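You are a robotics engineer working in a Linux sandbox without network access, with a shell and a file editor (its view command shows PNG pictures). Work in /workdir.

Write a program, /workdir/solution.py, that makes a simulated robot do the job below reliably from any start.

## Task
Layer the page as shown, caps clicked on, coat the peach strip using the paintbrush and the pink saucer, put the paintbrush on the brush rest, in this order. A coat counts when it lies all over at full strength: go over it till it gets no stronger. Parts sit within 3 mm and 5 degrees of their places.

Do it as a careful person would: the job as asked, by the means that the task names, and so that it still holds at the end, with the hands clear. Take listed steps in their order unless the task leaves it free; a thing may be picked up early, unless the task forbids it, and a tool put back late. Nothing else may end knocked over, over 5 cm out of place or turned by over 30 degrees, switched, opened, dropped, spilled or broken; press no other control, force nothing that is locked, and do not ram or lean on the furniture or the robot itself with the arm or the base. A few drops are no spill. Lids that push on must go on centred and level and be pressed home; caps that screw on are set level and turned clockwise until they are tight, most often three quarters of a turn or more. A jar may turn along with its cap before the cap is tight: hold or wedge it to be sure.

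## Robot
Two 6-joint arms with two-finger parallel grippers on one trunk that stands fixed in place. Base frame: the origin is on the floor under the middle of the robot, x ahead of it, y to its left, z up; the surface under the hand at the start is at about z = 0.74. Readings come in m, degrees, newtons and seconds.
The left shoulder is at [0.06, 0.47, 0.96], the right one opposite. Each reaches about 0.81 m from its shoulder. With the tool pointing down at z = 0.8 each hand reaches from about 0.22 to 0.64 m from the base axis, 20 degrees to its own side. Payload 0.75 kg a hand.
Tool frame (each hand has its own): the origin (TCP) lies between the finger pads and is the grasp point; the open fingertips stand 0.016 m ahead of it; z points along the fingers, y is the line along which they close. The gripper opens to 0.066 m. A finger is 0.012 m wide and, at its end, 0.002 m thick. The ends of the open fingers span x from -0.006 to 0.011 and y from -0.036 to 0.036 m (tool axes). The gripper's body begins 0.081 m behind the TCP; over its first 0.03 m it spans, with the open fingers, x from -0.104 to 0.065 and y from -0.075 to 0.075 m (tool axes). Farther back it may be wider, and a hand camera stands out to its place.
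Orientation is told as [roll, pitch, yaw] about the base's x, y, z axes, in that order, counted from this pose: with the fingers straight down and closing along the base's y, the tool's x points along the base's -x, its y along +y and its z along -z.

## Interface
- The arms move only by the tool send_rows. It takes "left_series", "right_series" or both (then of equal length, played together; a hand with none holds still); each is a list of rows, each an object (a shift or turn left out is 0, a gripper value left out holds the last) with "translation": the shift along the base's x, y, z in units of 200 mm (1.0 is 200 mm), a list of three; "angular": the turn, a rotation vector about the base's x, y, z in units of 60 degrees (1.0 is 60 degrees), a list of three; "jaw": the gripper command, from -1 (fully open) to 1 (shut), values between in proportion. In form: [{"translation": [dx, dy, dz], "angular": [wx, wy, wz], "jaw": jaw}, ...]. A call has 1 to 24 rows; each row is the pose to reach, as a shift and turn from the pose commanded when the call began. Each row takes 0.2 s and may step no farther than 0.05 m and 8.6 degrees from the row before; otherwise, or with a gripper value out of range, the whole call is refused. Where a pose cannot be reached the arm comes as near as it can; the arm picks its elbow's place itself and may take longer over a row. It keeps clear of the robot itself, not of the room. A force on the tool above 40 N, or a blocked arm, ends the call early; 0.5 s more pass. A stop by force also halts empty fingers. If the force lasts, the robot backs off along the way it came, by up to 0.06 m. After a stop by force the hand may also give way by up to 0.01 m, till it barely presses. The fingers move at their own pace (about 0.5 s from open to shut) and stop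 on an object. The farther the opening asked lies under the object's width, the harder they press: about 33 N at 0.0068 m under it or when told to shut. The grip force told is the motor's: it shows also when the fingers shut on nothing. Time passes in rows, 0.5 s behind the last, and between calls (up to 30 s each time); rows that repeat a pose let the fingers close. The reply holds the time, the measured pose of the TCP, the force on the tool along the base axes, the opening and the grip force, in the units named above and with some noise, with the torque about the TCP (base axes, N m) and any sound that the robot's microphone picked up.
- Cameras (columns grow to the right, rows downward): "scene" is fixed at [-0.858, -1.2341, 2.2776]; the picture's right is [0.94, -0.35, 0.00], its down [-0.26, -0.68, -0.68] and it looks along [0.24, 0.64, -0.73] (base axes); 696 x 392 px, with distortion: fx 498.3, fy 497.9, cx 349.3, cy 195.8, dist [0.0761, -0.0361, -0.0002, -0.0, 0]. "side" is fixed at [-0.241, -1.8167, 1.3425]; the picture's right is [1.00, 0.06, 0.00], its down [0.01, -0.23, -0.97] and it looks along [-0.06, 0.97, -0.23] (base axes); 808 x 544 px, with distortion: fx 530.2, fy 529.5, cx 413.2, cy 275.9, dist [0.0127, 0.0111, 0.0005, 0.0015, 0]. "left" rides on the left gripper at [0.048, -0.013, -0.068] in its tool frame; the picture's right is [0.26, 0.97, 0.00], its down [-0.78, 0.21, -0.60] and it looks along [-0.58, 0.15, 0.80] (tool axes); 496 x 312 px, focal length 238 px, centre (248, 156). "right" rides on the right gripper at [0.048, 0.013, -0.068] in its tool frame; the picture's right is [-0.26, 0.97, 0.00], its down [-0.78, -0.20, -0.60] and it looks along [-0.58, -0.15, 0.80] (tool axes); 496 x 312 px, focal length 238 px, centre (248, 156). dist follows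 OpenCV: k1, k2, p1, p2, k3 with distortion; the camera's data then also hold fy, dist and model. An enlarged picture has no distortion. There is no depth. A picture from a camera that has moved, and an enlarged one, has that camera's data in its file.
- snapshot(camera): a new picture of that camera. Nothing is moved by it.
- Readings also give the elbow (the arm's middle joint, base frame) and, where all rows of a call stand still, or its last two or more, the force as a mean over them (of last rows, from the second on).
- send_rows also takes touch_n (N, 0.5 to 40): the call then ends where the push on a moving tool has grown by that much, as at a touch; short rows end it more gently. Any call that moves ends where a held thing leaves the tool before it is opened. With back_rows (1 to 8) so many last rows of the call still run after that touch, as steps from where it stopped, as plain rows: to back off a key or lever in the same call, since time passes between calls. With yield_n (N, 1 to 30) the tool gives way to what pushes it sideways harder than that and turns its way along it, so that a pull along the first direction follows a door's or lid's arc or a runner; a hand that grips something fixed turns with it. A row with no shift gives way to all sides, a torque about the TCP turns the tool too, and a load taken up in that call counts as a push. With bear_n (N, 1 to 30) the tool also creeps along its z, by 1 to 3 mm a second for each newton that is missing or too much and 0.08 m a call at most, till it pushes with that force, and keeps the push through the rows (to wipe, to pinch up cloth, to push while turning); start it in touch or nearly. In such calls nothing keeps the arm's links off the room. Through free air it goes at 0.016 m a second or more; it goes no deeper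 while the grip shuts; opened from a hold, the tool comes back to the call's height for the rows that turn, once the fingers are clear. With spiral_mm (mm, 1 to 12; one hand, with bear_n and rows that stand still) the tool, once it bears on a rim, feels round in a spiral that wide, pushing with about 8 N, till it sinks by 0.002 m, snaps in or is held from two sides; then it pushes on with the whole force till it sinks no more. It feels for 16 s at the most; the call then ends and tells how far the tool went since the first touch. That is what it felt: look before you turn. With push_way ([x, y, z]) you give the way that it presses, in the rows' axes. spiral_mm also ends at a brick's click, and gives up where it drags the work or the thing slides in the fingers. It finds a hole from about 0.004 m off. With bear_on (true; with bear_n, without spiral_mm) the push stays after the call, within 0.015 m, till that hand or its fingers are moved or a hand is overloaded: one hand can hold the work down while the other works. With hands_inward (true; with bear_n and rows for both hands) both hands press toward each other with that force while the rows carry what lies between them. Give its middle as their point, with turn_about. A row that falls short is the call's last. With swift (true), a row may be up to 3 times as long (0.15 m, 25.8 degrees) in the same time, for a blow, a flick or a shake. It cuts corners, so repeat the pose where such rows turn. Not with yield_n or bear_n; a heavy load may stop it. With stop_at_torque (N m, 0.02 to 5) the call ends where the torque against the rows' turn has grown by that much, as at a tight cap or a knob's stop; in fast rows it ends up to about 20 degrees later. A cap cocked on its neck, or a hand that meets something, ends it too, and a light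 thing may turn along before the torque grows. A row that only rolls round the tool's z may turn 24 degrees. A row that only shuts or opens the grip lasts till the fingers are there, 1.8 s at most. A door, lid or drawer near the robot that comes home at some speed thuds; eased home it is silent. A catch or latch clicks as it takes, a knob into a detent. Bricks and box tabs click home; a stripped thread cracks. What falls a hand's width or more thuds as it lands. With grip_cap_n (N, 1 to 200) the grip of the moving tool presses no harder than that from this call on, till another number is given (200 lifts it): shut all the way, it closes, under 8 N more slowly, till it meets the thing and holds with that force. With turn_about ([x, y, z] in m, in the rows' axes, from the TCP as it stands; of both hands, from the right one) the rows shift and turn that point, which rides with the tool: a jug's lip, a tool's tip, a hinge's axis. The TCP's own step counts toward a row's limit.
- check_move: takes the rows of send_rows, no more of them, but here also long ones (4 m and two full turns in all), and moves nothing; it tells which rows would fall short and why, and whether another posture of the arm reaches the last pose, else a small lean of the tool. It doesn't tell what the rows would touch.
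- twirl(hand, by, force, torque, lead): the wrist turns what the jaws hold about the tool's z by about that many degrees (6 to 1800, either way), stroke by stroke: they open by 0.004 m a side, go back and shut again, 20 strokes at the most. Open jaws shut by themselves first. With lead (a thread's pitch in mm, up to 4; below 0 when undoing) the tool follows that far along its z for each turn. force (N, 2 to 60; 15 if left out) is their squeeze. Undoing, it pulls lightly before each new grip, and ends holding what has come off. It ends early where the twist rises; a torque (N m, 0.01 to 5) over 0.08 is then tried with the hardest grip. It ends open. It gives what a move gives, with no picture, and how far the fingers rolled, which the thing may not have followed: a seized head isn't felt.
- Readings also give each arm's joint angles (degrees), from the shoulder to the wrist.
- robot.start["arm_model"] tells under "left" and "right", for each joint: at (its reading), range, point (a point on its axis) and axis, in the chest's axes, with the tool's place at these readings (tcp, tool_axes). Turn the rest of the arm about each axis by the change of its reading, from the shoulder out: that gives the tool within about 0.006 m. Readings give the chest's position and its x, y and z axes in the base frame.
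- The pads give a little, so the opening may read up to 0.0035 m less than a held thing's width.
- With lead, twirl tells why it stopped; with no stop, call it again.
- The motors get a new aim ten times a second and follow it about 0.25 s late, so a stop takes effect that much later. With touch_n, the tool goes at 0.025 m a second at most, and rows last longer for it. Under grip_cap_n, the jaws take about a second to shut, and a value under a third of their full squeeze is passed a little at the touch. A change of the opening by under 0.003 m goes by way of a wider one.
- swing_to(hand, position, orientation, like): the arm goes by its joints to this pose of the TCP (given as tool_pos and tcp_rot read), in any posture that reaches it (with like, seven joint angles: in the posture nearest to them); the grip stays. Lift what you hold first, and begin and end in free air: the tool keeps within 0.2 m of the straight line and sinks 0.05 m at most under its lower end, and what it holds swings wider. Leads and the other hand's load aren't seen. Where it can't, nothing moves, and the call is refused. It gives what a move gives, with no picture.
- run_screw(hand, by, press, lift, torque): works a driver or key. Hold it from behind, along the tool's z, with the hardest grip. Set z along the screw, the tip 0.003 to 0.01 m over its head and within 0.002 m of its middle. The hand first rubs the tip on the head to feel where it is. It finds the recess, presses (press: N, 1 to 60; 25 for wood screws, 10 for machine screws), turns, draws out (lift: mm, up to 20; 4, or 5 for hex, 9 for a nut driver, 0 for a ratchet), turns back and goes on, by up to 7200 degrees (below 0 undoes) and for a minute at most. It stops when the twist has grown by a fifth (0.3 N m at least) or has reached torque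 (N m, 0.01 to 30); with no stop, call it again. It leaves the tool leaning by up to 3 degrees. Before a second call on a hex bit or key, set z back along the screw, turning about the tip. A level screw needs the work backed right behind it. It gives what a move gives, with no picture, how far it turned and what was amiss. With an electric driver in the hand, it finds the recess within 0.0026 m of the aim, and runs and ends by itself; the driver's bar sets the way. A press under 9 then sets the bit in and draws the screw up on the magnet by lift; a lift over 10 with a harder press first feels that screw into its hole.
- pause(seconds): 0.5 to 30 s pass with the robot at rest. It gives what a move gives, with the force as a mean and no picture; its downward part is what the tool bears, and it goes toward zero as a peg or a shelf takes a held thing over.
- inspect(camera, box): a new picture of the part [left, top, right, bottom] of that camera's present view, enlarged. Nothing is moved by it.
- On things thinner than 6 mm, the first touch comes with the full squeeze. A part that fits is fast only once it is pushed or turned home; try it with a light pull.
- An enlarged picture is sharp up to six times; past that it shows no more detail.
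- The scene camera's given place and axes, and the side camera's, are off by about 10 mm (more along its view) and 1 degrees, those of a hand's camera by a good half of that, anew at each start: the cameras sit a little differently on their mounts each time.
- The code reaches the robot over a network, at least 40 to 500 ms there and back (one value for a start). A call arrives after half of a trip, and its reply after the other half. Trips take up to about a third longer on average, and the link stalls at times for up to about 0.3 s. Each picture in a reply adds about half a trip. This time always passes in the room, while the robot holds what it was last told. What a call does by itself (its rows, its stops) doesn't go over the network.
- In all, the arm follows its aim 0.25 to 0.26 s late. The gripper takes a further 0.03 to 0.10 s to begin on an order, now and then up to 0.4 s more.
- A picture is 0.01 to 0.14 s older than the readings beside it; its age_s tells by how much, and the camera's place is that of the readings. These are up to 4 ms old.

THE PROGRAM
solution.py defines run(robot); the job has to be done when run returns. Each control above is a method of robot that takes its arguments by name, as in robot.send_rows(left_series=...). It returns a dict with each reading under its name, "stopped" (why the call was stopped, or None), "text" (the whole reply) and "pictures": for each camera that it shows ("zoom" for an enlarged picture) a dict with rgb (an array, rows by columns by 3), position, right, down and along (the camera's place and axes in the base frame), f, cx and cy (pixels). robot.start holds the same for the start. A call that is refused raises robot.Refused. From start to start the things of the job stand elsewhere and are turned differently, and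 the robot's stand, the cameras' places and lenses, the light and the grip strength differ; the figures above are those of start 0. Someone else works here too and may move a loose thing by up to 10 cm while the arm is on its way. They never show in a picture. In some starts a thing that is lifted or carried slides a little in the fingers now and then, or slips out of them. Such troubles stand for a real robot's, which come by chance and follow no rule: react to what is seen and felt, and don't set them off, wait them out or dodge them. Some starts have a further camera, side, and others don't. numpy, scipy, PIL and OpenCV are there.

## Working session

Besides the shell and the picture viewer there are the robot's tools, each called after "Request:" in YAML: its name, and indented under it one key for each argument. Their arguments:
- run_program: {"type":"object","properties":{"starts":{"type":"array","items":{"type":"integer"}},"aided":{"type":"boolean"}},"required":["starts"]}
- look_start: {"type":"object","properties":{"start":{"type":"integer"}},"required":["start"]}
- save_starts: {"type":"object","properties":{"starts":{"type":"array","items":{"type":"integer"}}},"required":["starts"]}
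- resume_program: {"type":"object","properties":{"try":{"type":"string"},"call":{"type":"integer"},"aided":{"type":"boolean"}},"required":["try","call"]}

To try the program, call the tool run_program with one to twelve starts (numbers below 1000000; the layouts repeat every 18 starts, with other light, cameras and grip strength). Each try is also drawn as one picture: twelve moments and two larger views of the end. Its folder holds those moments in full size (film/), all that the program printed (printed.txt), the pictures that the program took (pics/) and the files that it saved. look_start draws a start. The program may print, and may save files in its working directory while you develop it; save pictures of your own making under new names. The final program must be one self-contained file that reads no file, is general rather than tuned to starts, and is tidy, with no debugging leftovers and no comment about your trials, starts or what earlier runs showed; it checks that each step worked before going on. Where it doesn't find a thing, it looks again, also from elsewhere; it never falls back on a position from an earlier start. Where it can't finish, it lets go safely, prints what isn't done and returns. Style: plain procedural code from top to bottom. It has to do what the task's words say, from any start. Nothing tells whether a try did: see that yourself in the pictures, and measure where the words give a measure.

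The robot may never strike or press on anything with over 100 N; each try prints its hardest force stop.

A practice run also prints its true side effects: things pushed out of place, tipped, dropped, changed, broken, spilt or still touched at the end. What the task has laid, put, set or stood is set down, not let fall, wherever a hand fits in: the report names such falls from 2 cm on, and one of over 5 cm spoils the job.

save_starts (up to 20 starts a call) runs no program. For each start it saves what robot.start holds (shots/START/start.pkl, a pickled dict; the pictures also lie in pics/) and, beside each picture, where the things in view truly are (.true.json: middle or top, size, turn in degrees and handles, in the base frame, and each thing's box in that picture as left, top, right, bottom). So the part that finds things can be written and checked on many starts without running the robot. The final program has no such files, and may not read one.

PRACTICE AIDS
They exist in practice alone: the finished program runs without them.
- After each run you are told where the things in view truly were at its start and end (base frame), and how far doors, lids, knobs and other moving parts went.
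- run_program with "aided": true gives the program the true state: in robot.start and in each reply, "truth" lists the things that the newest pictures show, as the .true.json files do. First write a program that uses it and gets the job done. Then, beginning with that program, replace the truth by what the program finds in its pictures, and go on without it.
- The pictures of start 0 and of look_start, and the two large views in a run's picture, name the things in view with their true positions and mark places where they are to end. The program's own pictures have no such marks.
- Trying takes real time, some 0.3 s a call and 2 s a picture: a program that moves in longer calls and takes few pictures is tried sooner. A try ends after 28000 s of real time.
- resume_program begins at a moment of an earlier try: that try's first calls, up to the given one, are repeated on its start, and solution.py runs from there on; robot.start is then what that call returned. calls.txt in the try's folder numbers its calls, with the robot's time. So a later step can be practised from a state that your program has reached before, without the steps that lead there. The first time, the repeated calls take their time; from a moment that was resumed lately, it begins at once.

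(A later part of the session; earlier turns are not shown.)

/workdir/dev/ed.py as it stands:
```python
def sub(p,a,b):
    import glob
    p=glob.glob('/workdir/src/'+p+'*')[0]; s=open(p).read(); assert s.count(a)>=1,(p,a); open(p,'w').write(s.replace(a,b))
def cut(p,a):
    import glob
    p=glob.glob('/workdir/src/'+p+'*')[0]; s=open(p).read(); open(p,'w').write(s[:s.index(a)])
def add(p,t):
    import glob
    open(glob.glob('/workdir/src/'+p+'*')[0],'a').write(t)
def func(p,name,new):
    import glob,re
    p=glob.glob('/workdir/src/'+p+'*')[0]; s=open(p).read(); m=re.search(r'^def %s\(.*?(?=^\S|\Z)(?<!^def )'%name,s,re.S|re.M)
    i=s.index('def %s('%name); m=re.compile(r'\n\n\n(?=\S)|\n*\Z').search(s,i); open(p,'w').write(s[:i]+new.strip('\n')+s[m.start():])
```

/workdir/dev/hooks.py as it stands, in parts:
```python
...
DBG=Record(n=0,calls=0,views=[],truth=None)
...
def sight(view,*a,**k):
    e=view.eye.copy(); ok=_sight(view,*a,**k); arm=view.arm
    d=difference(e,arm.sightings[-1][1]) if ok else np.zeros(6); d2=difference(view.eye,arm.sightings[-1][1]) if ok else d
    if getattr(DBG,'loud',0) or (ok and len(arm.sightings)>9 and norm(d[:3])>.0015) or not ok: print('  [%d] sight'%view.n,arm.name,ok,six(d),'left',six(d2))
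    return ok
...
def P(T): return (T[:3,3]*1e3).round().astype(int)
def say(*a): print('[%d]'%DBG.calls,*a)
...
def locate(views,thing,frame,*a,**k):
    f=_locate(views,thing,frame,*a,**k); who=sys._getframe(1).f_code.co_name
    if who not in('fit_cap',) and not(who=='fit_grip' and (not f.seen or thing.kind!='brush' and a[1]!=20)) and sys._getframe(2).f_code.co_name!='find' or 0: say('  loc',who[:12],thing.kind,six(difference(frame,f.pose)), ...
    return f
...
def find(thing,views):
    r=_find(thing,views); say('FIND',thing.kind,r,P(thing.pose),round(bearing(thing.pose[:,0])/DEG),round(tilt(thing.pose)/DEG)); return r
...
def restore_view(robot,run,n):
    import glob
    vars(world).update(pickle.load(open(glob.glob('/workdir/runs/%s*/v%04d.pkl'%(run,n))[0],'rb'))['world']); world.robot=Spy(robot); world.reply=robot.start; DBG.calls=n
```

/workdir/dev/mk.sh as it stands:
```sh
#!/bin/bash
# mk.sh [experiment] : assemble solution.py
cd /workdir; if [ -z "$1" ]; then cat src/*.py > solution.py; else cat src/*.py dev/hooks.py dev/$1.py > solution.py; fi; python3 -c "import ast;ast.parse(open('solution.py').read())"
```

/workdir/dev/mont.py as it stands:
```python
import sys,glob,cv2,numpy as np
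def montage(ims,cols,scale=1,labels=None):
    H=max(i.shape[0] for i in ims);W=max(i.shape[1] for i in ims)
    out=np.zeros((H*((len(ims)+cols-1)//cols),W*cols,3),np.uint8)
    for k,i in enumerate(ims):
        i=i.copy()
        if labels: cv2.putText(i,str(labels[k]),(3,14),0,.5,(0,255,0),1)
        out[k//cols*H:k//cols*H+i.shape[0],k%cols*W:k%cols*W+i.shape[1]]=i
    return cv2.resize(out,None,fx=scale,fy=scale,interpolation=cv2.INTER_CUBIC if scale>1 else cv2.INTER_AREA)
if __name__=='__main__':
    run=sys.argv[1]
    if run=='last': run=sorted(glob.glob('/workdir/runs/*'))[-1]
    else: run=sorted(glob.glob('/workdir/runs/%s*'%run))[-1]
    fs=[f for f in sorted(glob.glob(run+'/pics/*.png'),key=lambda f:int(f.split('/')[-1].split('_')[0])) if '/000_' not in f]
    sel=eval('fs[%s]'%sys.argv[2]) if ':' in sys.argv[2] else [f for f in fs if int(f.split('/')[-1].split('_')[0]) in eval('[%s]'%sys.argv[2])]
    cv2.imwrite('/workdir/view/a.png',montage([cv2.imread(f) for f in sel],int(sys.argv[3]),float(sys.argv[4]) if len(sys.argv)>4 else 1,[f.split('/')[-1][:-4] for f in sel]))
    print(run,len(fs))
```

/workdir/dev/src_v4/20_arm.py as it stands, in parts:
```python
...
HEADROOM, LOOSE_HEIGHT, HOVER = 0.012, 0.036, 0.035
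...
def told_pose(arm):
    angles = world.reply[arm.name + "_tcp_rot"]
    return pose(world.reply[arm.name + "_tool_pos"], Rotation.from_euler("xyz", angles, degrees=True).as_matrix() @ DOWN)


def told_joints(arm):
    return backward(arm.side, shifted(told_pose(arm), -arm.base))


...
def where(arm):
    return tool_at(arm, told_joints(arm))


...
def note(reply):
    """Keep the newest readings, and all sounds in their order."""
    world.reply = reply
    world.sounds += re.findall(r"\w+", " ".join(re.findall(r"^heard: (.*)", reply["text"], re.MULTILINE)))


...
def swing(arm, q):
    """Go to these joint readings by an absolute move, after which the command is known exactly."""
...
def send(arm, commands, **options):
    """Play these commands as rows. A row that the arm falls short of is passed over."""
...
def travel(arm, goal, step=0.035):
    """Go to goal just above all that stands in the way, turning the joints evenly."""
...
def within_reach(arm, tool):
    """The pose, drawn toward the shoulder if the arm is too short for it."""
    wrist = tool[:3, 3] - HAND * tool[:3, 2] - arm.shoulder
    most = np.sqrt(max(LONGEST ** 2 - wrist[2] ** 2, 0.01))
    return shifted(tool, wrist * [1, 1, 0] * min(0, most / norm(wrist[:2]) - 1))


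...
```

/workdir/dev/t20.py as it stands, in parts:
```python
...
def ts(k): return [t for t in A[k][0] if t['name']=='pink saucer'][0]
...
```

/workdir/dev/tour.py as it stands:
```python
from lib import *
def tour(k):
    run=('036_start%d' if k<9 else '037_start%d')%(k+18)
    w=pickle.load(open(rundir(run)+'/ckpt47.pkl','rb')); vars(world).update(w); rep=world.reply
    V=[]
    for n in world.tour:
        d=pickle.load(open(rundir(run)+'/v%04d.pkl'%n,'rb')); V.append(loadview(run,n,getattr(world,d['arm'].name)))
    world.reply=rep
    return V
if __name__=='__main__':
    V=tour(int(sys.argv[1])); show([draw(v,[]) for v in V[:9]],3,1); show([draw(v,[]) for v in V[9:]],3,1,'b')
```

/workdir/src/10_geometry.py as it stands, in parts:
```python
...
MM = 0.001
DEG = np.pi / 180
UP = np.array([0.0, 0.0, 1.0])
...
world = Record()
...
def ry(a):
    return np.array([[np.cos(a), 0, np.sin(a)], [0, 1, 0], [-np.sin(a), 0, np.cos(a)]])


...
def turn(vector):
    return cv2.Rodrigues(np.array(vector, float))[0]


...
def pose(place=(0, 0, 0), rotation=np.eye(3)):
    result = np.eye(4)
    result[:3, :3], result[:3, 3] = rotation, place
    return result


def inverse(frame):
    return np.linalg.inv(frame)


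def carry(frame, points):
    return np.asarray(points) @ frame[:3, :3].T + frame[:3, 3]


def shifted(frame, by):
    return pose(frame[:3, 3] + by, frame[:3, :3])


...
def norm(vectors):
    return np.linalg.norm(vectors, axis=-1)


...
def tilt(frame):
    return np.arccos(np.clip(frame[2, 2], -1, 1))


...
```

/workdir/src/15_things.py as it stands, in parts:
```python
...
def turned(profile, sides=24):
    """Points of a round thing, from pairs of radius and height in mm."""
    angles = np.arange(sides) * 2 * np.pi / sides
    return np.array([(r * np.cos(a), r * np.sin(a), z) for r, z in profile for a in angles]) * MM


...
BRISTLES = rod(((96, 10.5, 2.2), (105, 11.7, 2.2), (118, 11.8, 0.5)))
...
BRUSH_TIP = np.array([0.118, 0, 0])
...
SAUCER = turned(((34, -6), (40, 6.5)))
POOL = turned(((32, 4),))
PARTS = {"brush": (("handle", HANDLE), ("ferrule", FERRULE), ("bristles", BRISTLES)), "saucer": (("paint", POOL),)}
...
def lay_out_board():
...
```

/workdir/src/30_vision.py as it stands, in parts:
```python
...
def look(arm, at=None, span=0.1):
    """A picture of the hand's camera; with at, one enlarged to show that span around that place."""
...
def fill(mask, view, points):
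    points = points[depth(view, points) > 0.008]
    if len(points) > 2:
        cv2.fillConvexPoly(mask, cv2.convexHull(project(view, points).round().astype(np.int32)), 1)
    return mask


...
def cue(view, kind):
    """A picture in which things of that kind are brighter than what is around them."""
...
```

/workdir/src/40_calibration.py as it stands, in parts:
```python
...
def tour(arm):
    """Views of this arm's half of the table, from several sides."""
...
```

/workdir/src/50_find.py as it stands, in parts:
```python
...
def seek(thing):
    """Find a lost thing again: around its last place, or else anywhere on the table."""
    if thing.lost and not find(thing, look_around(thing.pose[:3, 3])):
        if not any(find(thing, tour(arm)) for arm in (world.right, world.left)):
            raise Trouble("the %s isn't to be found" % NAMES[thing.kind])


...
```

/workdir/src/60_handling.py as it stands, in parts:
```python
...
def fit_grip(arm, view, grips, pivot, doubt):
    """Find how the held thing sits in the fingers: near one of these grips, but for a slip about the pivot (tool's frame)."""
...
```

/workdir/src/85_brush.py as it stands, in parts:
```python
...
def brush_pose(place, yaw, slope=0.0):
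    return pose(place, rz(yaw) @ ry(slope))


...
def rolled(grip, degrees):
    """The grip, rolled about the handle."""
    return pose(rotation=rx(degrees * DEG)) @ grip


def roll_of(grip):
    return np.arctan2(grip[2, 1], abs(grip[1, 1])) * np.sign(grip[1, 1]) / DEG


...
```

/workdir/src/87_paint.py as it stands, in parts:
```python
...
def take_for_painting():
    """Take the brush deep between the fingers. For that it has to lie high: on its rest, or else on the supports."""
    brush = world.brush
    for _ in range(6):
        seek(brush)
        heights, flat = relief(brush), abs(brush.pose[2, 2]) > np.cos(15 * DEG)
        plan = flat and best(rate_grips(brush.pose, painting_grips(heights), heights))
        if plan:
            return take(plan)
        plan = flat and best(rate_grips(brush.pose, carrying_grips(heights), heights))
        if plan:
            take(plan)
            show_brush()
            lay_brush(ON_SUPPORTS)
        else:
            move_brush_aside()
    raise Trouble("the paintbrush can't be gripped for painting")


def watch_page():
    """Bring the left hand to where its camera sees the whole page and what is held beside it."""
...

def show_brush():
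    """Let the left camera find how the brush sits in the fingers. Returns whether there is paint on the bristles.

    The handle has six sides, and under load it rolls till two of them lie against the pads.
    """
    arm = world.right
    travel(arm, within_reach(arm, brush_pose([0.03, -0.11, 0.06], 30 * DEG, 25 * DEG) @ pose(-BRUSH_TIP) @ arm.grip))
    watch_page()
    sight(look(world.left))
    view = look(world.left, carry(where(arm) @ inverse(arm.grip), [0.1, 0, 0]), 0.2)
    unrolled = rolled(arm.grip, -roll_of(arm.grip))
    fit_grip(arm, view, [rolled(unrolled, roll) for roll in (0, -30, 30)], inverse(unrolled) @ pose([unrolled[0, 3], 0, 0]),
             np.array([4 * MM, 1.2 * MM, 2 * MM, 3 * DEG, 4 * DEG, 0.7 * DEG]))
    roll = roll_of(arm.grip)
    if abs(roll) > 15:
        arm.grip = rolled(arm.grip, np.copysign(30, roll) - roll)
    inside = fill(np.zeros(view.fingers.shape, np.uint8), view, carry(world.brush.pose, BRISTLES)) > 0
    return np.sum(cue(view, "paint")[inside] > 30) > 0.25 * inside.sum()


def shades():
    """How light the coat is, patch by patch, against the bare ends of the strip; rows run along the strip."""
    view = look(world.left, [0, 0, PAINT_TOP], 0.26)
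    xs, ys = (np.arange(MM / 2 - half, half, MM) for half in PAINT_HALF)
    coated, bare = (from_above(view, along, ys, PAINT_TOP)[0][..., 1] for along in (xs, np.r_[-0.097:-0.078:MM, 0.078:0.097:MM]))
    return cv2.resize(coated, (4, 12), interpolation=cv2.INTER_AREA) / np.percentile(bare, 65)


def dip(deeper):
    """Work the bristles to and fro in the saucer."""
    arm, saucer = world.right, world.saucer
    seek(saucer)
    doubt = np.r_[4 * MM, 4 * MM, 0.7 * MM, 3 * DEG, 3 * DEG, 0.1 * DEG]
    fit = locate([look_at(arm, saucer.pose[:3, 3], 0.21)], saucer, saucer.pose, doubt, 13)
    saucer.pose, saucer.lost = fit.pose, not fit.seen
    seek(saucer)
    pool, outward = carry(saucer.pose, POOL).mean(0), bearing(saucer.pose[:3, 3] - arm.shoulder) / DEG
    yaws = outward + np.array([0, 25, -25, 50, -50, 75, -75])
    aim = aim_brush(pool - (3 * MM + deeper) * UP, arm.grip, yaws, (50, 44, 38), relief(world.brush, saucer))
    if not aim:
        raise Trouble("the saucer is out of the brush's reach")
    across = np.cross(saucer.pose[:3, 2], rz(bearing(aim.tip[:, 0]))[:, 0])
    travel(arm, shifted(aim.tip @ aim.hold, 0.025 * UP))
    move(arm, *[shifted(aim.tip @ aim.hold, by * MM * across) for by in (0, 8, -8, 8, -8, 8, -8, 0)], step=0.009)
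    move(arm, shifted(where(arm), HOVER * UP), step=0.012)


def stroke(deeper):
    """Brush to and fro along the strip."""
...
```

View /workdir/view/a.png

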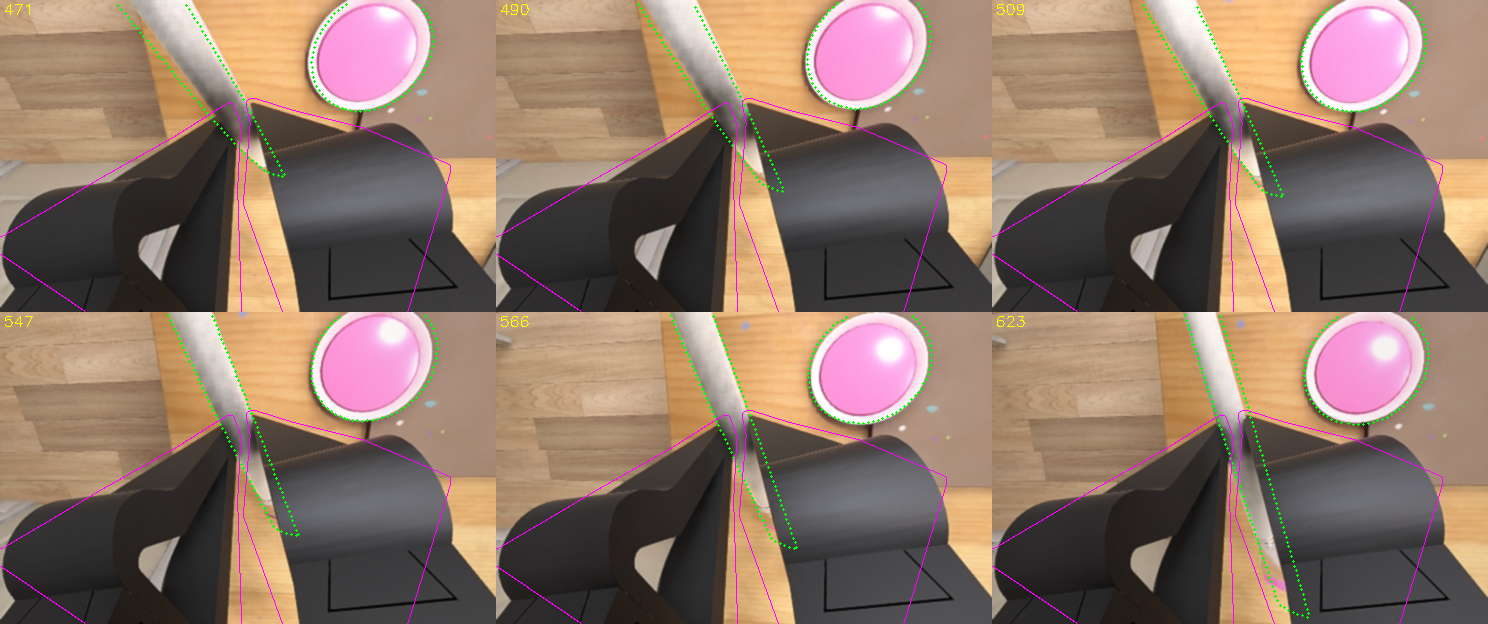

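```bash
cd /workdir/dev; cat t20.py | head -40; cat > t32.py <<'EOF'
from t20 import *
import lib
R={}
for k in (0,2,5,7,10,13,16):
    V=tour(k); lay_out_board(); 
    for r,z in ((32,4),(33,4),(33.5,4),(34,4),(33.5,2.5)):
        PARTS['saucer']=(('paint',turned(((r,z),),36)),)
        find(world.saucer,V[:9]); s=world.saucer
        f=locate(V[:9],s,s.pose,np.r_[8*MM,8*MM,5*MM,8*DEG,8*DEG,.1*DEG],4)
        print(k,r,z,((f.pose[:3,3]-ts(k)['p'])*1e3).round(1),'tilt %.1f/%d'%(tilt(f.pose)/DEG,ts(k)['tilt']),f.count,'%.2f'%f.share)
EOF
python3 t32.py
```

```text
from tour import *
A=pickle.load(open('truth18.pkl','rb'))
def tb(k):
    T,J=A[k]; d={t['name']:t for t in T}; b=d['paintbrush']; h=d['paintbrush bristles']
    c=b['p']; p=np.array(h['pivot'])-J; x=(p-c)/norm(p-c); y=np.array(h['axis'],float); y-=x*(x@y); y/=norm(y)
    if np.cross(x,y)[2]<0: y=-y
    return pose(c,np.array([x,y,np.cross(x,y)]).T)
def ts(k): return [t for t in A[k][0] if t['name']=='pink saucer'][0]
if __name__=='__main__':
  for k in range(18):
    V=tour(k); lay_out_board(); B=tb(k); t0=time.time()
    P=likely_poses(V[:9],'handle',.19,.012,.024)
    print(k,'%.2f'%(time.time()-t0),'B',[(round(norm(p[:2,3]-B[:2,3])*1e3),round(wrap(heading(p)-heading(B),np.pi)/DEG)) for p in P],
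     'S',[round(norm(p[:2,3]-ts(k)['p'][:2])*1e3) for p in likely_poses(V[:9],'paint',.056,.056,.018,2)],
     *[[(int(p[0,3]*1e3),int(p[1,3]*1e3),round(heading(p)/DEG)) for p in likely_poses(V,kind,.2,STRIP_WIDTH[kind],.025,2)] for kind in STRIP_WIDTH])
0 32 4 [-0.   1.2  0.4] tilt 9.1/14 111 0.91
0 33 4 [ 0.1  0.8 -0.7] tilt 11.5/14 122 0.98
0 33.5 4 [ 0.3  0.7 -1.4] tilt 12.9/14 123 0.98
0 34 4 [ 0.5  0.5 -2.1] tilt 14.4/14 112 0.89
0 33.5 2.5 [0.3 0.4 0.1] tilt 12.9/14 123 0.98
2 32 4 [-0.6  0.7  0.6] tilt 4.7/0 157 0.77
2 33 4 [ 0.1  0.1 -0.4] tilt 2.3/0 204 0.99
2 33.5 4 [ 0.3 -0.  -0.8] tilt 1.1/0 209 1.00
2 34 4 [ 0.5 -0.3 -1.2] tilt 0.4/0 203 0.96
2 33.5 2.5 [ 0.3 -0.   0.7] tilt 1.1/0 209 1.00
5 32 4 [-0.8  1.3  1. ] tilt 8.5/12 98 0.74
5 33 4 [-0.3  0.5 -0.4] tilt 9.8/12 134 1.00
5 33.5 4 [-0.2  0.3 -0.8] tilt 10.6/12 135 1.00
5 34 4 [-0.   0.1 -1.2] tilt 11.6/12 136 1.00
5 33.5 2.5 [-0.2  0.   0.7] tilt 10.6/12 135 1.00
7 32 4 [-0.8 -0.6 -0.6] tilt 5.1/0 114 0.61
7 33 4 [-0.4  0.3 -1.1] tilt 2.3/0 137 0.73
7 33.5 4 [ 0.   0.3 -1.7] tilt 0.6/0 139 0.75
7 34 4 [ 0.4  0.3 -2.3] tilt 1.2/0 140 0.75
7 33.5 2.5 [ 0.   0.3 -0.2] tilt 0.6/0 139 0.75
10 32 4 [-0.7  0.   1.4] tilt 6.5/0 82 0.85
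10 33 4 [-0.8 -0.8 -0.5] tilt 2.3/0 99 1.00
10 33.5 4 [-0.7 -1.1 -1.1] tilt 0.7/0 99 1.00
10 34 4 [-0.6 -1.6 -2. ] tilt 1.3/0 93 0.94
10 33.5 2.5 [-0.7 -1.1  0.4] tilt 0.7/0 99 1.00
13 32 4 [-1.3  0.5  0. ] tilt 3.4/0 156 0.72
13 33 4 [-0.6  0.1 -0.6] tilt 1.3/0 218 0.99
13 33.5 4 [-0.4  0.2 -0.8] tilt 0.5/0 222 1.00
13 34 4 [-0.3  0.4 -1.1] tilt 1.9/0 218 0.96
13 33.5 2.5 [-0.4  0.2  0.7] tilt 0.5/0 222 1.00
16 32 4 [-0.5  0.7 -0.7] tilt 7.6/10 135 0.87
16 33 4 [-0.   0.2 -1.5] tilt 8.7/10 156 0.99
16 33.5 4 [ 0.1  0.  -1.8] tilt 9.5/10 158 0.99
16 34 4 [ 0.3 -0.3 -2.2] tilt 10.4/10 150 0.94
16 33.5 2.5 [ 0.1 -0.2 -0.4] tilt 9.5/10 158 0.99
```

```bash
cd /workdir/dev; cat > e61.py <<'EOF'
from ed import *
sub('15','POOL = turned(((32, 4),))','POOL = turned(((33.6, 2.7),), 36)')
sub('87','doubt = np.r_[4 * MM, 4 * MM, 0.7 * MM, 3 * DEG, 3 * DEG, 0.1 * DEG]','doubt = np.r_[4 * MM, 4 * MM, 0.1 * MM, 0.3 * DEG, 0.3 * DEG, 0.1 * DEG]')
sub('85','''def roll_of(grip):''','''def centred(grip, roll):
    """The grip with the handle midway between the pads and along them, rolled by that many degrees."""
    handle = inverse(grip)
    return rolled(inverse(pose(handle[:3, 3] * [1, 0, 1], ry(np.arctan2(-handle[2, 0], handle[0, 0])))), roll)


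def roll_of(grip):''')
func('87','show_brush','''
def show_brush():
    """Let the left camera find how the brush sits in the fingers. Returns whether there is paint on the bristles.

    The handle has six sides, and under load it rolls till two of them lie against the pads.
    """
    arm = world.right
    travel(arm, within_reach(arm, brush_pose([0.03, -0.11, 0.06], 30 * DEG, 25 * DEG) @ pose(-BRUSH_TIP) @ arm.grip))
    watch_page()
    sight(look(world.left))
    view = look(world.left, carry(where(arm) @ inverse(arm.grip), [0.1, 0, 0]), 0.2)
    unrolled = centred(arm.grip, 0)
    fit_grip(arm, view, [rolled(unrolled, roll) for roll in (0, -30, 30)], inverse(unrolled) @ pose([unrolled[0, 3], 0, 0]),
             np.array([4 * MM, 1.2 * MM, 2 * MM, 3 * DEG, 4 * DEG, 0.7 * DEG]))
    inside = fill(np.zeros(view.fingers.shape, np.uint8), view, carry(world.brush.pose, BRISTLES)) > 0
    arm.grip = centred(arm.grip, 30 * np.clip(round(roll_of(arm.grip) / 30), -1, 1))
    return np.sum(cue(view, "paint")[inside] > 30) > 0.25 * inside.sum()
''')
EOF
python3 e61.py
cat > ptools.py <<'EOF'
def tr(tag,J=None,cam='right',use=False):
    J=DBG.J if J is None else J
    r=world.robot.snapshot(camera=cam); T={t['name']:t for t in r.get('truth',[])}; arm=world.right
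    if 'paintbrush' not in T or 'paintbrush bristles' not in T:
        if cam!='left': return tr(tag,J,'scene' if cam=='right' else 'left',use)
        return say('T',tag,'unseen')
    b,h=T['paintbrush'],T['paintbrush bristles']; c=np.array(b['centre'])-J; p=np.array(h['pivot'])-J; W=where(arm)
    x=(p-c)/norm(p-c); y=np.array(h['axis'],float); y-=x*(x@y); y/=norm(y); y*=np.sign(y@W[:3,1])
    B=pose(p-x*.096,np.array([x,y,np.cross(x,y)]).T); I=inverse(W)@B
    say('T',tag,'pivot',(p*1e3).round().astype(int),'bend',h['now'],'slope %.0f'%(-np.arcsin(x[2])/DEG),'pitch %.1f'%(np.arcsin(I[2,0])/DEG),'roll %.0f'%(np.arcsin(I[1,2])/DEG),'err',((p-carry(W@inverse(arm.grip),[.096,0,0]))*1e3).round(1) if arm.held else '')
    if use: arm.grip=inverse(B)@W
    return pose(-BRUSH_TIP)@arm.grip
DBG.J=(.4385,.05,.74)
EOF
cat ptools.py > x28.py; cat >> x28.py <<'EOF'
DBG.deep=1; DBG.most=1; DBG.tr=tr
_move=move
def move(arm,*goals,**k):
    who=sys._getframe(1).f_code.co_name
    if who=='dip' and len(goals)>1: _move(arm,*goals,**k); tr('dip')
    elif who=='stroke' and len(goals)>1: _move(arm,*goals[:6],**k); tr('mid'); _move(arm,*goals[6:],**k); tr('end')
    else: _move(arm,*goals,**k)
def run(robot):
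    restore_view(robot,'053',467)
    world.saucer.pose=pose([.496-.4385,-.43,.013],world.saucer.pose[:3,:3]); world.saucer.lost=True
    arm=world.right
    seek(world.saucer); show_brush(); shades()
    for k,d in enumerate((-3,-3,-3,0,0)):
        dip(d*MM); say('LOAD',show_brush()); stroke(0); show_brush(); shades()
EOF
./mk.sh x28
```

```text
(no output)
```

Request:
resume_program:
  try: "053_start0"
  call: 13
  aided: true

```text
start 0: the program crashed; ended at 22 s after 2 calls; force stops 0; side effects: none; picture: runs/054_start0/film.png
truly, at the start (base frame, m): blue strip middle [0.44, 0.275, 0.763], turned -90.0 degrees; blue strip middle [0.44, -0.1, 0.763], turned -90.0 degrees; black strip middle [0.44, 0.355, 0.763], turned -90.0 degrees; black strip middle [0.44, 0.425, 0.763], turned -90.0 degrees; peach strip middle [0.44, 0.188, 0.763], turned -90.0 degrees; post cap middle [0.461, -0.264, 0.755], turned 53.0 degrees; post cap middle [0.576, -0.062, 0.755], turned -141.0 degrees; post cap middle [0.283, 0.088, 0.747], turned 86.0 degrees; post cap middle [0.49, -0.226, 0.755], turned -106.0 degrees; post cap middle [0.407, -0.405, 0.746], turned 103.0 degrees; paintbrush middle [0.514, -0.193, 0.769], turned 171.0 degrees; pink saucer middle [0.496, -0.38, 0.753], turned 12.0 degrees; brush rest top [0.415, -0.185, 0.765], turned 90.0 degrees; paintbrush bristles middle [0.41, -0.177, 0.773], turned to 0.1 degrees (shut -45.0, open 45.0); journal with brass posts middle [0.44, 0.05, 0.765], turned -90.0 degrees; brown work board middle [0.44, 0.05, 0.755], turned -90.0 degrees
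truly, at the end (base frame, m): blue strip middle [0.44, 0.275, 0.763], turned -90.0 degrees; blue strip middle [0.44, -0.1, 0.763], turned -90.0 degrees; black strip middle [0.44, 0.355, 0.763], turned -90.0 degrees; black strip middle [0.44, 0.425, 0.763], turned -90.0 degrees; peach strip middle [0.44, 0.188, 0.763], turned -90.0 degrees; post cap middle [0.461, -0.264, 0.755], turned 53.0 degrees; post cap middle [0.576, -0.062, 0.755], turned -141.0 degrees; post cap middle [0.283, 0.088, 0.747], turned 86.0 degrees; post cap middle [0.49, -0.226, 0.755], turned -106.0 degrees; post cap middle [0.407, -0.405, 0.746], turned 103.0 degrees; paintbrush middle [0.514, -0.193, 0.769], turned 171.0 degrees; pink saucer middle [0.496, -0.38, 0.753], turned 12.0 degrees; brush rest top [0.415, -0.185, 0.765], turned 90.0 degrees; journal with brass posts middle [0.44, 0.05, 0.765], turned -90.0 degrees; brown work board middle [0.44, 0.05, 0.755], turned -90.0 degrees; paintbrush bristles middle [0.41, -0.177, 0.773], turned to 0.1 degrees (shut -45.0, open 45.0)
truly, parts that move: paintbrush bristles turns from -45 (shut) to 45 (open) degrees: 0.1 at the start, 0.1 to 0.1 on the way, 0.1 at the end
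  [468] right hand out of reach, approached as far as the arm can: row 7 (row 7: the arm is stretched; short by 0.009 m and 3.0 degrees)
[469] SETBACK something has slipped from the fingers
Traceback (most recent call last):
  File "solution.py", line 1841, in run
    seek(world.saucer); show_brush(); shades()
    ~~~~^^^^^^^^^^^^^^
  File "solution.py", line 1007, in seek
    if thing.lost and not find(thing, look_around(thing.pose[:3, 3])):
                                      ~~~~~~~~~~~^^^^^^^^^^^^^^^^^^^
  File "solution.py", line 1002, in look_around
    return [look_at(nearer_arm(place), place, 0.27, way) for way in (0, 60, -60)]
            ~~~~~~~^^^^^^^^^^^^^^^^^^^^^^^^^^^^^^^^^^^^^
  File "solution.py", line 995, in look_at
    travel(arm, tool)
    ~~~~~~^^^^^^^^^^^
  File "solution.py", line 441, in travel
    follow(arm, [joints_for(arm, tool) for tool in path])
    ~~~~~~^^^^^^^^^^^^^^^^^^^^^^^^^^^^^^^^^^^^^^^^^^^^^^^
  File "solution.py", line 404, in follow
    send(arm, commands + [commands[-1], command_for(arm, last, AT_REST)], **options)
    ~~~~^^^^^^^^^^^^^^^^^^^^^^^^^^^^^^^^^^^^^^^^^^^^^^^^^^^^^^^^^^^^^^^^^^^^^^^^^^^^
  File "solution.py", line 391, in send
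    raise Setback("something has slipped from the fingers")
<run_path>.Setback: something has slipped from the fingers
```

Request:
resume_program:
  try: "053_start0"
  call: 467
  aided: true

```text
start 0: the program ran to its end; ended at 1037 s after 127 calls; force stops 0; side effects: page brush is still touched; picture: runs/055_start0/film.png
truly, at the start (base frame, m): blue strip middle [0.44, 0.275, 0.763], turned -90.0 degrees; blue strip middle [0.44, -0.1, 0.763], turned -90.0 degrees; black strip middle [0.44, 0.355, 0.763], turned -90.0 degrees; black strip middle [0.44, 0.425, 0.763], turned -90.0 degrees; peach strip middle [0.44, 0.188, 0.763], turned -90.0 degrees; post cap middle [0.461, -0.264, 0.755], turned 53.0 degrees; post cap middle [0.576, -0.062, 0.755], turned -141.0 degrees; post cap middle [0.283, 0.088, 0.747], turned 86.0 degrees; post cap middle [0.49, -0.226, 0.755], turned -106.0 degrees; post cap middle [0.407, -0.405, 0.746], turned 103.0 degrees; paintbrush middle [0.514, -0.193, 0.769], turned 171.0 degrees; pink saucer middle [0.496, -0.38, 0.753], turned 12.0 degrees; brush rest top [0.415, -0.185, 0.765], turned 90.0 degrees; paintbrush bristles middle [0.41, -0.177, 0.773], turned to 0.1 degrees (shut -45.0, open 45.0); journal with brass posts middle [0.44, 0.05, 0.765], turned -90.0 degrees; brown work board middle [0.44, 0.05, 0.755], turned -90.0 degrees
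truly, at the end (base frame, m): blue strip middle [0.438, 0.09, 0.763], turned -90.0 degrees; blue strip middle [0.438, 0.01, 0.763], turned -90.0 degrees; black strip middle [0.438, 0.09, 0.767], turned -90.0 degrees; black strip middle [0.438, 0.009, 0.767], turned -90.0 degrees; peach strip middle [0.438, 0.05, 0.771], turned -90.0 degrees; post cap middle [0.353, 0.01, 0.776], turned 99.0 degrees; post cap middle [0.525, 0.09, 0.776], turned -168.0 degrees; post cap middle [0.525, 0.01, 0.776], turned -26.0 degrees; post cap middle [0.353, 0.05, 0.78], turned 127.0 degrees; post cap middle [0.353, 0.09, 0.776], turned -73.0 degrees; post cap middle [0.525, 0.05, 0.78], turned -168.0 degrees; paintbrush middle [0.376, -0.116, 0.851], turned 29.0 degrees; pink saucer middle [0.496, -0.382, 0.753], turned 12.0 degrees; brush rest top [0.414, -0.185, 0.765], turned 90.0 degrees; paintbrush bristles middle [0.459, -0.07, 0.806], turned to 0.1 degrees (shut -45.0, open 45.0); journal with brass posts middle [0.439, 0.05, 0.765], turned -90.0 degrees
truly, parts that move: paintbrush bristles turns from -45 (shut) to 45 (open) degrees: 0.1 at the start, -41.1 to 0.1 on the way, 0.1 at the end
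1 0.65 True
[569]   loc fit_grip brush [ 0.1  1.   0.1 -2.9 -1.9  1.2] 121 0.65 True
[569]   loc fit_grip brush [ 0.5  2.2  1.  -5.4 -2.1  1.9] 118 0.63 True
[569]   loc fit_grip brush [ 1.2  4.5  2.6 -5.5 -2.5  2.4] 118 0.63 True
[569]   loc fit_grip brush [ -0.8   0.5  -4.3 -38.1  17.1   7.2] 83 0.45 True
[569] SHOWN loaded True grip [-26   3   5] pitch 31.1 roll -30 w 0.0083
[570] T shown pivot [  15 -121   71] bend 0.1 slope 25 pitch 33.4 roll -31 err [-0.2 -5.1 -4.3]
[571]   shades 59/78/96/91 74/87/97/92 64/78/77/65 59/77/78/57 61/73/74/56 60/74/76/59 56/73/74/57 53/71/74/57 55/73/73/50 66/78/80/70 72/84/97/93 58/78/95/89
  [573] sight right False [0. 0. 0. 0. 0. 0.] left [0. 0. 0. 0. 0. 0.]
[573]   loc dip saucer [ 0.3 -0.   0.   0.1  0.  -0. ] 79 1.00 True
[576] T dip pivot [  45 -439   25] bend -37.7 slope 48 pitch 30.4 roll -31 err [ 0.9 -2.2  0.7]
[580]   loc fit_grip brush [-1.1  0.2 -0.3 22.2 -2.2  0.5] 103 0.55 True
[580]   loc fit_grip brush [ 0.3  1.2  1.7 23.7 -4.2  1.9] 115 0.61 True
[580]   loc fit_grip brush [-0.4  1.3  0.4 -2.8 -2.7  1.7] 113 0.60 True
[580]   loc fit_grip brush [ 0.4  2.6  1.3 -5.6 -3.5  2.9] 117 0.62 True
[580]   loc fit_grip brush [ 1.   3.1  1.7 -5.6 -4.1  3.7] 115 0.61 True
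[580]   loc fit_grip brush [  1.1   1.   -9.6 -32.7  25.    9.1] 88 0.47 True
[580] SHOWN loaded True grip [-25   3   6] pitch 27.9 roll -30 w 0.0083
[581] T shown pivot [  12 -122   71] bend 0.1 slope 24 pitch 30.0 roll -31 err [-0.3 -5.5 -4.5]
[581] LOAD True
[581] STROKE 0 [(70, 35, 1.9), (70, 35, 2.0)]
[584] T mid pivot [  6 -18  36] bend -29.4 slope 35 pitch 29.2 roll -31 err [ 3.9 -4.4 -2.2]
[588] T end pivot [-62 -14  40] bend -16.4 slope 34 pitch 28.4 roll -30 err [ 3.  -3.7 -0.9]
[592]   loc fit_grip brush [-1.   0.4  0.  21.7 -0.4  0.2] 106 0.56 True
[592]   loc fit_grip brush [-0.2  1.3  1.7 23.2 -1.5  0.9] 111 0.59 True
[592]   loc fit_grip brush [-0.6  0.9 -0.  -3.7 -1.   0.7] 108 0.58 True
[592]   loc fit_grip brush [-0.   1.9  0.8 -6.  -1.5  1.6] 112 0.60 True
[592]   loc fit_grip brush [ 0.3  2.5  1.1 -6.3 -1.9  2.1] 111 0.59 True
[592]   loc fit_grip brush [ -1.7   0.7  -6.2 -38.   16.1   7.2] 95 0.52 True
[592] SHOWN loaded True grip [-25   3   6] pitch 26.7 roll -30 w 0.0083
[593] T shown pivot [  15 -123   70] bend 0.1 slope 25 pitch 28.2 roll -31 err [ 0.6 -4.4 -3.7]
[594]   shades 59/74/78/58 74/84/85/71 64/77/74/60 59/77/78/56 62/73/74/56 60/74/75/58 55/73/74/57 51/70/74/57 53/73/72/50 65/77/75/63 71/81/84/70 58/75/76/56
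```

```bash
cd /workdir; grep -v "loc fit_grip\|sight" runs/055_start0/printed.txt | cut -c1-220 | head -90
```

```text
[474] FIND saucer True [  55 -430   14] 0 13
[477] SHOWN loaded False grip [-23   4   6] pitch 42.2 roll -30 w 0.0083
[478] T shown pivot [  18 -118   65] bend 0.1 slope 28 pitch 41.4 roll -32 err [3.2 2.1 0.6]
[479]   shades 106/105/107/104 105/107/107/104 105/107/106/105 106/107/107/105 107/107/108/105 107/106/107/106 106/107/107/106 103/106/108/105 104/105/107/103 105/106/105/103 105/105/107/104 103/106/107/103
[481]   loc dip saucer [-0.3 -0.3  0.   0.1 -0.1 -0. ] 76 0.97 True
[484] T dip pivot [  50 -434   28] bend -30.5 slope 48 pitch 40.9 roll -32 err [ 4.8  2.1 -1. ]
[488] SHOWN loaded False grip [-26   3   6] pitch 40.8 roll -30 w 0.0083
[489] T shown pivot [  17 -116   68] bend 0.1 slope 24 pitch 41.1 roll -32 err [ 1.2 -0.5 -1.1]
[489] LOAD False
[489] STROKE 0 [(50, 35, 2.0), (70, 35, 2.0)]
[492] T mid pivot [ -1 -14  41] bend -15.0 slope 35 pitch 41.1 roll -32 err [ 1.6 -1.  -0. ]
[496] T end pivot [-64 -11  42] bend -10.4 slope 35 pitch 40.6 roll -31 err [ 1.9  0.  -0.2]
[500] SHOWN loaded False grip [-26   3   5] pitch 40.9 roll -30 w 0.0083
[501] T shown pivot [  14 -119   68] bend 0.1 slope 25 pitch 40.7 roll -31 err [ 0.9 -0.1 -1. ]
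[502]   shades 106/106/109/105 106/108/109/105 106/109/107/106 107/109/110/106 107/109/110/105 108/107/108/106 106/109/109/107 103/107/110/106 104/106/108/104 106/107/106/103 106/106/108/105 104/106/109/104
[504]   loc dip saucer [-0.1  0.   0.   0.1 -0.1  0. ] 78 1.00 True
[507] T dip pivot [  46 -435   27] bend -34.1 slope 49 pitch 40.8 roll -31 err [ 0.7 -0.9 -2.3]
[511] SHOWN loaded False grip [-26   3   5] pitch 39.8 roll -30 w 0.0083
[512] T shown pivot [  14 -119   67] bend 0.1 slope 24 pitch 40.4 roll -32 err [ 0.9 -2.4 -1.5]
[512] LOAD False
[512] STROKE 0 [(50, 35, 2.0), (70, 35, 2.0)]
[515] T mid pivot [  2 -13  38] bend -21.5 slope 35 pitch 40.0 roll -31 err [ 2.1 -1.7 -0.4]
[519] T end pivot [-62 -12  41] bend -12.6 slope 34 pitch 39.4 roll -31 err [ 2.1 -0.7  0.6]
[523] SHOWN loaded False grip [-26   3   5] pitch 39.4 roll -30 w 0.0083
[524] T shown pivot [  14 -120   71] bend 0.1 slope 25 pitch 39.1 roll -31 err [ 0.3 -0.8 -1.5]
[525]   shades 106/105/108/104 105/107/108/104 106/108/106/105 106/108/108/105 106/108/108/105 107/107/107/106 106/108/108/107 103/106/109/105 104/106/107/104 105/107/105/103 105/106/108/104 103/106/108/103
[527]   loc dip saucer [ 0.1 -0.3  0.   0.1 -0.1  0. ] 78 1.00 True
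[530] T dip pivot [  44 -438   26] bend -37.3 slope 49 pitch 39.2 roll -31 err [ 0.2 -0.9 -0.6]
[534] SHOWN loaded True grip [-27   3   5] pitch 37.2 roll -30 w 0.0083
[535] T shown pivot [  13 -121   68] bend 0.1 slope 25 pitch 38.7 roll -31 err [-0.4 -4.3 -3.3]
[535] LOAD True
[535] STROKE 0 [(50, 35, 2.0), (70, 35, 2.0)]
[538] T mid pivot [ -3 -17  39] bend -20.9 slope 35 pitch 37.6 roll -31 err [ 2.2 -4.  -0. ]
[542] T end pivot [-62 -15  40] bend -16.0 slope 35 pitch 37.8 roll -32 err [ 2.4 -3.3 -0.9]
[546] SHOWN loaded True grip [-26   3   5] pitch 35.8 roll -30 w 0.0083
[547] T shown pivot [  13 -123   68] bend 0.1 slope 25 pitch 37.8 roll -31 err [-0.6 -5.2 -5.4]
[548]   shades 96/98/104/98 95/100/102/96 69/82/79/67 58/77/78/57 61/73/74/57 60/74/75/59 57/74/77/61 54/74/93/87 56/78/98/97 74/88/99/99 97/100/107/104 94/100/107/103
[550]   loc dip saucer [-0.3 -0.1  0.   0.1 -0.   0. ] 74 1.00 True
[553] T dip pivot [  43 -439   24] bend -41.0 slope 49 pitch 35.4 roll -31 err [ 0.3 -2.  -0.2]
[557] SHOWN loaded True grip [-26   3   5] pitch 33.3 roll -30 w 0.0083
[558] T shown pivot [  13 -121   71] bend 0.1 slope 24 pitch 35.0 roll -32 err [ 0.3 -3.7 -4.4]
[558] LOAD True
[558] STROKE 0 [(50, 35, 2.0), (70, 35, 2.0)]
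[561] T mid pivot [  1 -15  39] bend -20.5 slope 34 pitch 33.2 roll -32 err [ 2.1 -3.6 -0.1]
[565] T end pivot [-60 -14  41] bend -12.8 slope 34 pitch 32.9 roll -31 err [ 2.6 -2.6 -0. ]
[569] SHOWN loaded True grip [-26   3   5] pitch 31.1 roll -30 w 0.0083
[570] T shown pivot [  15 -121   71] bend 0.1 slope 25 pitch 33.4 roll -31 err [-0.2 -5.1 -4.3]
[571]   shades 59/78/96/91 74/87/97/92 64/78/77/65 59/77/78/57 61/73/74/56 60/74/76/59 56/73/74/57 53/71/74/57 55/73/73/50 66/78/80/70 72/84/97/93 58/78/95/89
[573]   loc dip saucer [ 0.3 -0.   0.   0.1  0.  -0. ] 79 1.00 True
[576] T dip pivot [  45 -439   25] bend -37.7 slope 48 pitch 30.4 roll -31 err [ 0.9 -2.2  0.7]
[580] SHOWN loaded True grip [-25   3   6] pitch 27.9 roll -30 w 0.0083
[581] T shown pivot [  12 -122   71] bend 0.1 slope 24 pitch 30.0 roll -31 err [-0.3 -5.5 -4.5]
[581] LOAD True
[581] STROKE 0 [(70, 35, 1.9), (70, 35, 2.0)]
[584] T mid pivot [  6 -18  36] bend -29.4 slope 35 pitch 29.2 roll -31 err [ 3.9 -4.4 -2.2]
[588] T end pivot [-62 -14  40] bend -16.4 slope 34 pitch 28.4 roll -30 err [ 3.  -3.7 -0.9]
[592] SHOWN loaded True grip [-25   3   6] pitch 26.7 roll -30 w 0.0083
[593] T shown pivot [  15 -123   70] bend 0.1 slope 25 pitch 28.2 roll -31 err [ 0.6 -4.4 -3.7]
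[594]   shades 59/74/78/58 74/84/85/71 64/77/74/60 59/77/78/56 62/73/74/56 60/74/75/58 55/73/74/57 51/70/74/57 53/73/72/50 65/77/75/63 71/81/84/70 58/75/76/56
```

```bash
cd /workdir/dev; cat ptools.py > x29.py; cat >> x29.py <<'EOF'
DBG.deep=0; DBG.most=1
locate=_locate; sight=_sight
def run(robot):
    restore_view(robot,'055',477); arm=world.right; s=world.saucer; arm.command=told_pose(arm); swing(arm,told_joints(arm))
    say(P(s.pose),s.pose[:3,2]); pool=carry(s.pose,POOL).mean(0)
    R=turn(np.cross(UP,s.pose[:3,2]))
    for slope,pen in ((45,3),(45,5),(45,7),(45,9),(45,11),(45,13)):
        tr('pre',use=True)
        tip=pose(pool,R)@brush_pose([0,0,-pen*MM],12*DEG,slope*DEG); T=tip@pose(-BRUSH_TIP)@arm.grip
        travel(arm,shifted(T,.025*UP)); move(arm,T,step=.008); tr('dab %d'%pen)
        move(arm,*[shifted(T,by*MM*tip[:3,1]) for by in (10,-10,10,-10,0)],step=.009); tr('rub')
        move(arm,shifted(where(arm),HOVER*UP),step=.012)
        if show_brush(): break
EOF
./mk.sh x29; sed -n '470,480p' ../runs/055_start0/calls.txt | cut -c1-150
```

```text
470 787.4 s send_rows
471 787.6 s snapshot
472 793.5 s send_rows
473 795.2 s send_rows
474 795.4 s snapshot
475 800.5 s send_rows
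476 800.7 s snapshot
477 801.4 s inspect
478 802.2 s snapshot
479 802.6 s inspect
480 807.6 s send_rows
```

Request:
resume_program:
  try: "055_start0"
  call: 477
  aided: true

```text
start 0: the program ran to its end; ended at 873 s after 41 calls; force stops 0; side effects: page brush is still touched; picture: runs/056_start0/film.png
truly, at the start (base frame, m): blue strip middle [0.44, 0.275, 0.763], turned -90.0 degrees; blue strip middle [0.44, -0.1, 0.763], turned -90.0 degrees; black strip middle [0.44, 0.355, 0.763], turned -90.0 degrees; black strip middle [0.44, 0.425, 0.763], turned -90.0 degrees; peach strip middle [0.44, 0.188, 0.763], turned -90.0 degrees; post cap middle [0.461, -0.264, 0.755], turned 53.0 degrees; post cap middle [0.576, -0.062, 0.755], turned -141.0 degrees; post cap middle [0.283, 0.088, 0.747], turned 86.0 degrees; post cap middle [0.49, -0.226, 0.755], turned -106.0 degrees; post cap middle [0.407, -0.405, 0.746], turned 103.0 degrees; paintbrush middle [0.514, -0.193, 0.769], turned 171.0 degrees; pink saucer middle [0.496, -0.38, 0.753], turned 12.0 degrees; brush rest top [0.415, -0.185, 0.765], turned 90.0 degrees; paintbrush bristles middle [0.41, -0.177, 0.773], turned to 0.1 degrees (shut -45.0, open 45.0); journal with brass posts middle [0.44, 0.05, 0.765], turned -90.0 degrees; brown work board middle [0.44, 0.05, 0.755], turned -90.0 degrees
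truly, at the end (base frame, m): blue strip middle [0.438, 0.09, 0.763], turned -90.0 degrees; blue strip middle [0.438, 0.01, 0.763], turned -90.0 degrees; black strip middle [0.438, 0.09, 0.767], turned -90.0 degrees; black strip middle [0.438, 0.009, 0.767], turned -90.0 degrees; peach strip middle [0.438, 0.051, 0.771], turned -90.0 degrees; post cap middle [0.353, 0.01, 0.776], turned 99.0 degrees; post cap middle [0.525, 0.09, 0.776], turned -168.0 degrees; post cap middle [0.525, 0.01, 0.776], turned -26.0 degrees; post cap middle [0.353, 0.05, 0.78], turned 127.0 degrees; post cap middle [0.353, 0.09, 0.776], turned -73.0 degrees; post cap middle [0.525, 0.05, 0.78], turned -168.0 degrees; paintbrush middle [0.373, -0.112, 0.851], turned 31.0 degrees; pink saucer middle [0.496, -0.381, 0.753], turned 12.0 degrees; brush rest top [0.414, -0.185, 0.765], turned 90.0 degrees; paintbrush bristles middle [0.456, -0.063, 0.809], turned to 0.1 degrees (shut -45.0, open 45.0); journal with brass posts middle [0.439, 0.05, 0.765], turned -90.0 degrees
truly, parts that move: paintbrush bristles turns from -45 (shut) to 45 (open) degrees: 0.1 at the start, -31.3 to 0.1 on the way, 0.1 at the end
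[478] [  55 -430   14] [-0.0104 -0.2268  0.9739]
[479] T pre pivot [  18 -118   65] bend 0.1 slope 28 pitch 41.4 roll -32 err [ 3.3  2.1 -3.8]
[482] T dab 3 pivot [  40 -437   29] bend -16.4 slope 40 pitch 41.3 roll -31 err [ 0.2 -0.3 -0.3]
[484] T rub pivot [  42 -437   29] bend -14.2 slope 40 pitch 41.4 roll -32 err [ 0.8 -0.5 -0.7]
[488] SHOWN loaded False grip [-26   3   5] pitch 41.3 roll -30 w 0.0083
[489] T pre pivot [  14 -121   69] bend 0.1 slope 24 pitch 40.9 roll -32 err [ 1.4 -0.1 -0.6]
[492] T dab 5 pivot [  41 -435   27] bend -24.3 slope 41 pitch 41.3 roll -32 err [-0.  -0.3 -0.4]
[494] T rub pivot [  42 -436   29] bend -16.6 slope 40 pitch 41.2 roll -31 err [ 0.2 -0.5 -0.5]
[498] SHOWN loaded False grip [-26   3   5] pitch 40.5 roll -30 w 0.0083
[499] T pre pivot [  11 -121   67] bend 0.1 slope 26 pitch 41.1 roll -31 err [ 1.2 -1.5 -2.1]
[502] T dab 7 pivot [  40 -435   24] bend -30.9 slope 40 pitch 40.8 roll -32 err [0.3 0.4 0.8]
[504] T rub pivot [  44 -434   29] bend -16.0 slope 39 pitch 39.8 roll -31 err [1.2 1.2 1.8]
[508] SHOWN loaded False grip [-26   3   5] pitch 39.6 roll -30 w 0.0083
[509] T pre pivot [  10 -118   69] bend 0.1 slope 24 pitch 40.0 roll -31 err [ 0.6 -1.  -1.6]
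[512] T dab 9 pivot [  42 -436   23] bend -31.2 slope 39 pitch 39.3 roll -31 err [0.9 0.2 0.7]
[514] T rub pivot [  44 -434   25] bend -26.1 slope 39 pitch 38.7 roll -31 err [2.3 1.5 1.5]
[518] SHOWN loaded True grip [-26   3   6] pitch 36.6 roll -30 w 0.0083
```

```bash
cd /workdir/dev; cat ptools.py > x29.py; cat >> x29.py <<'EOF'
DBG.deep=0; DBG.most=1
locate=_locate; sight=_sight
def run(robot):
    restore_view(robot,'055',477); arm=world.right; s=world.saucer; arm.command=told_pose(arm); swing(arm,told_joints(arm))
    say(P(s.pose),s.pose[:3,2]); pool=carry(s.pose,[0,0,.0057])
    R=turn(np.cross(UP,s.pose[:3,2]))
    for slope,pen,rub in ((28,2,1),(28,4,0),(28,4,1),(28,6,0),(28,6,1),(28,8,1)):
        tr('pre',use=True)
        tip=pose(pool,R)@brush_pose([.008,0,-pen*MM],12*DEG,slope*DEG); T=tip@pose(-BRUSH_TIP)@arm.grip
        travel(arm,shifted(T,.025*UP)); move(arm,T,step=.008); tr('dab %d'%pen)
        if rub: send(arm,[shifted(arm.command,by*MM*tip[:3,1]) for by in (5,10,5,0,-5,-10,-5,0,5,10,5,0,-5,-10,-5,0)]); tr('rub')
        else: note(robot.pause(seconds=3)); tr('pause')
        move(arm,shifted(where(arm),HOVER*UP),step=.012)
        if show_brush(): break
EOF
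./mk.sh x29
```

```text
(no output)
```

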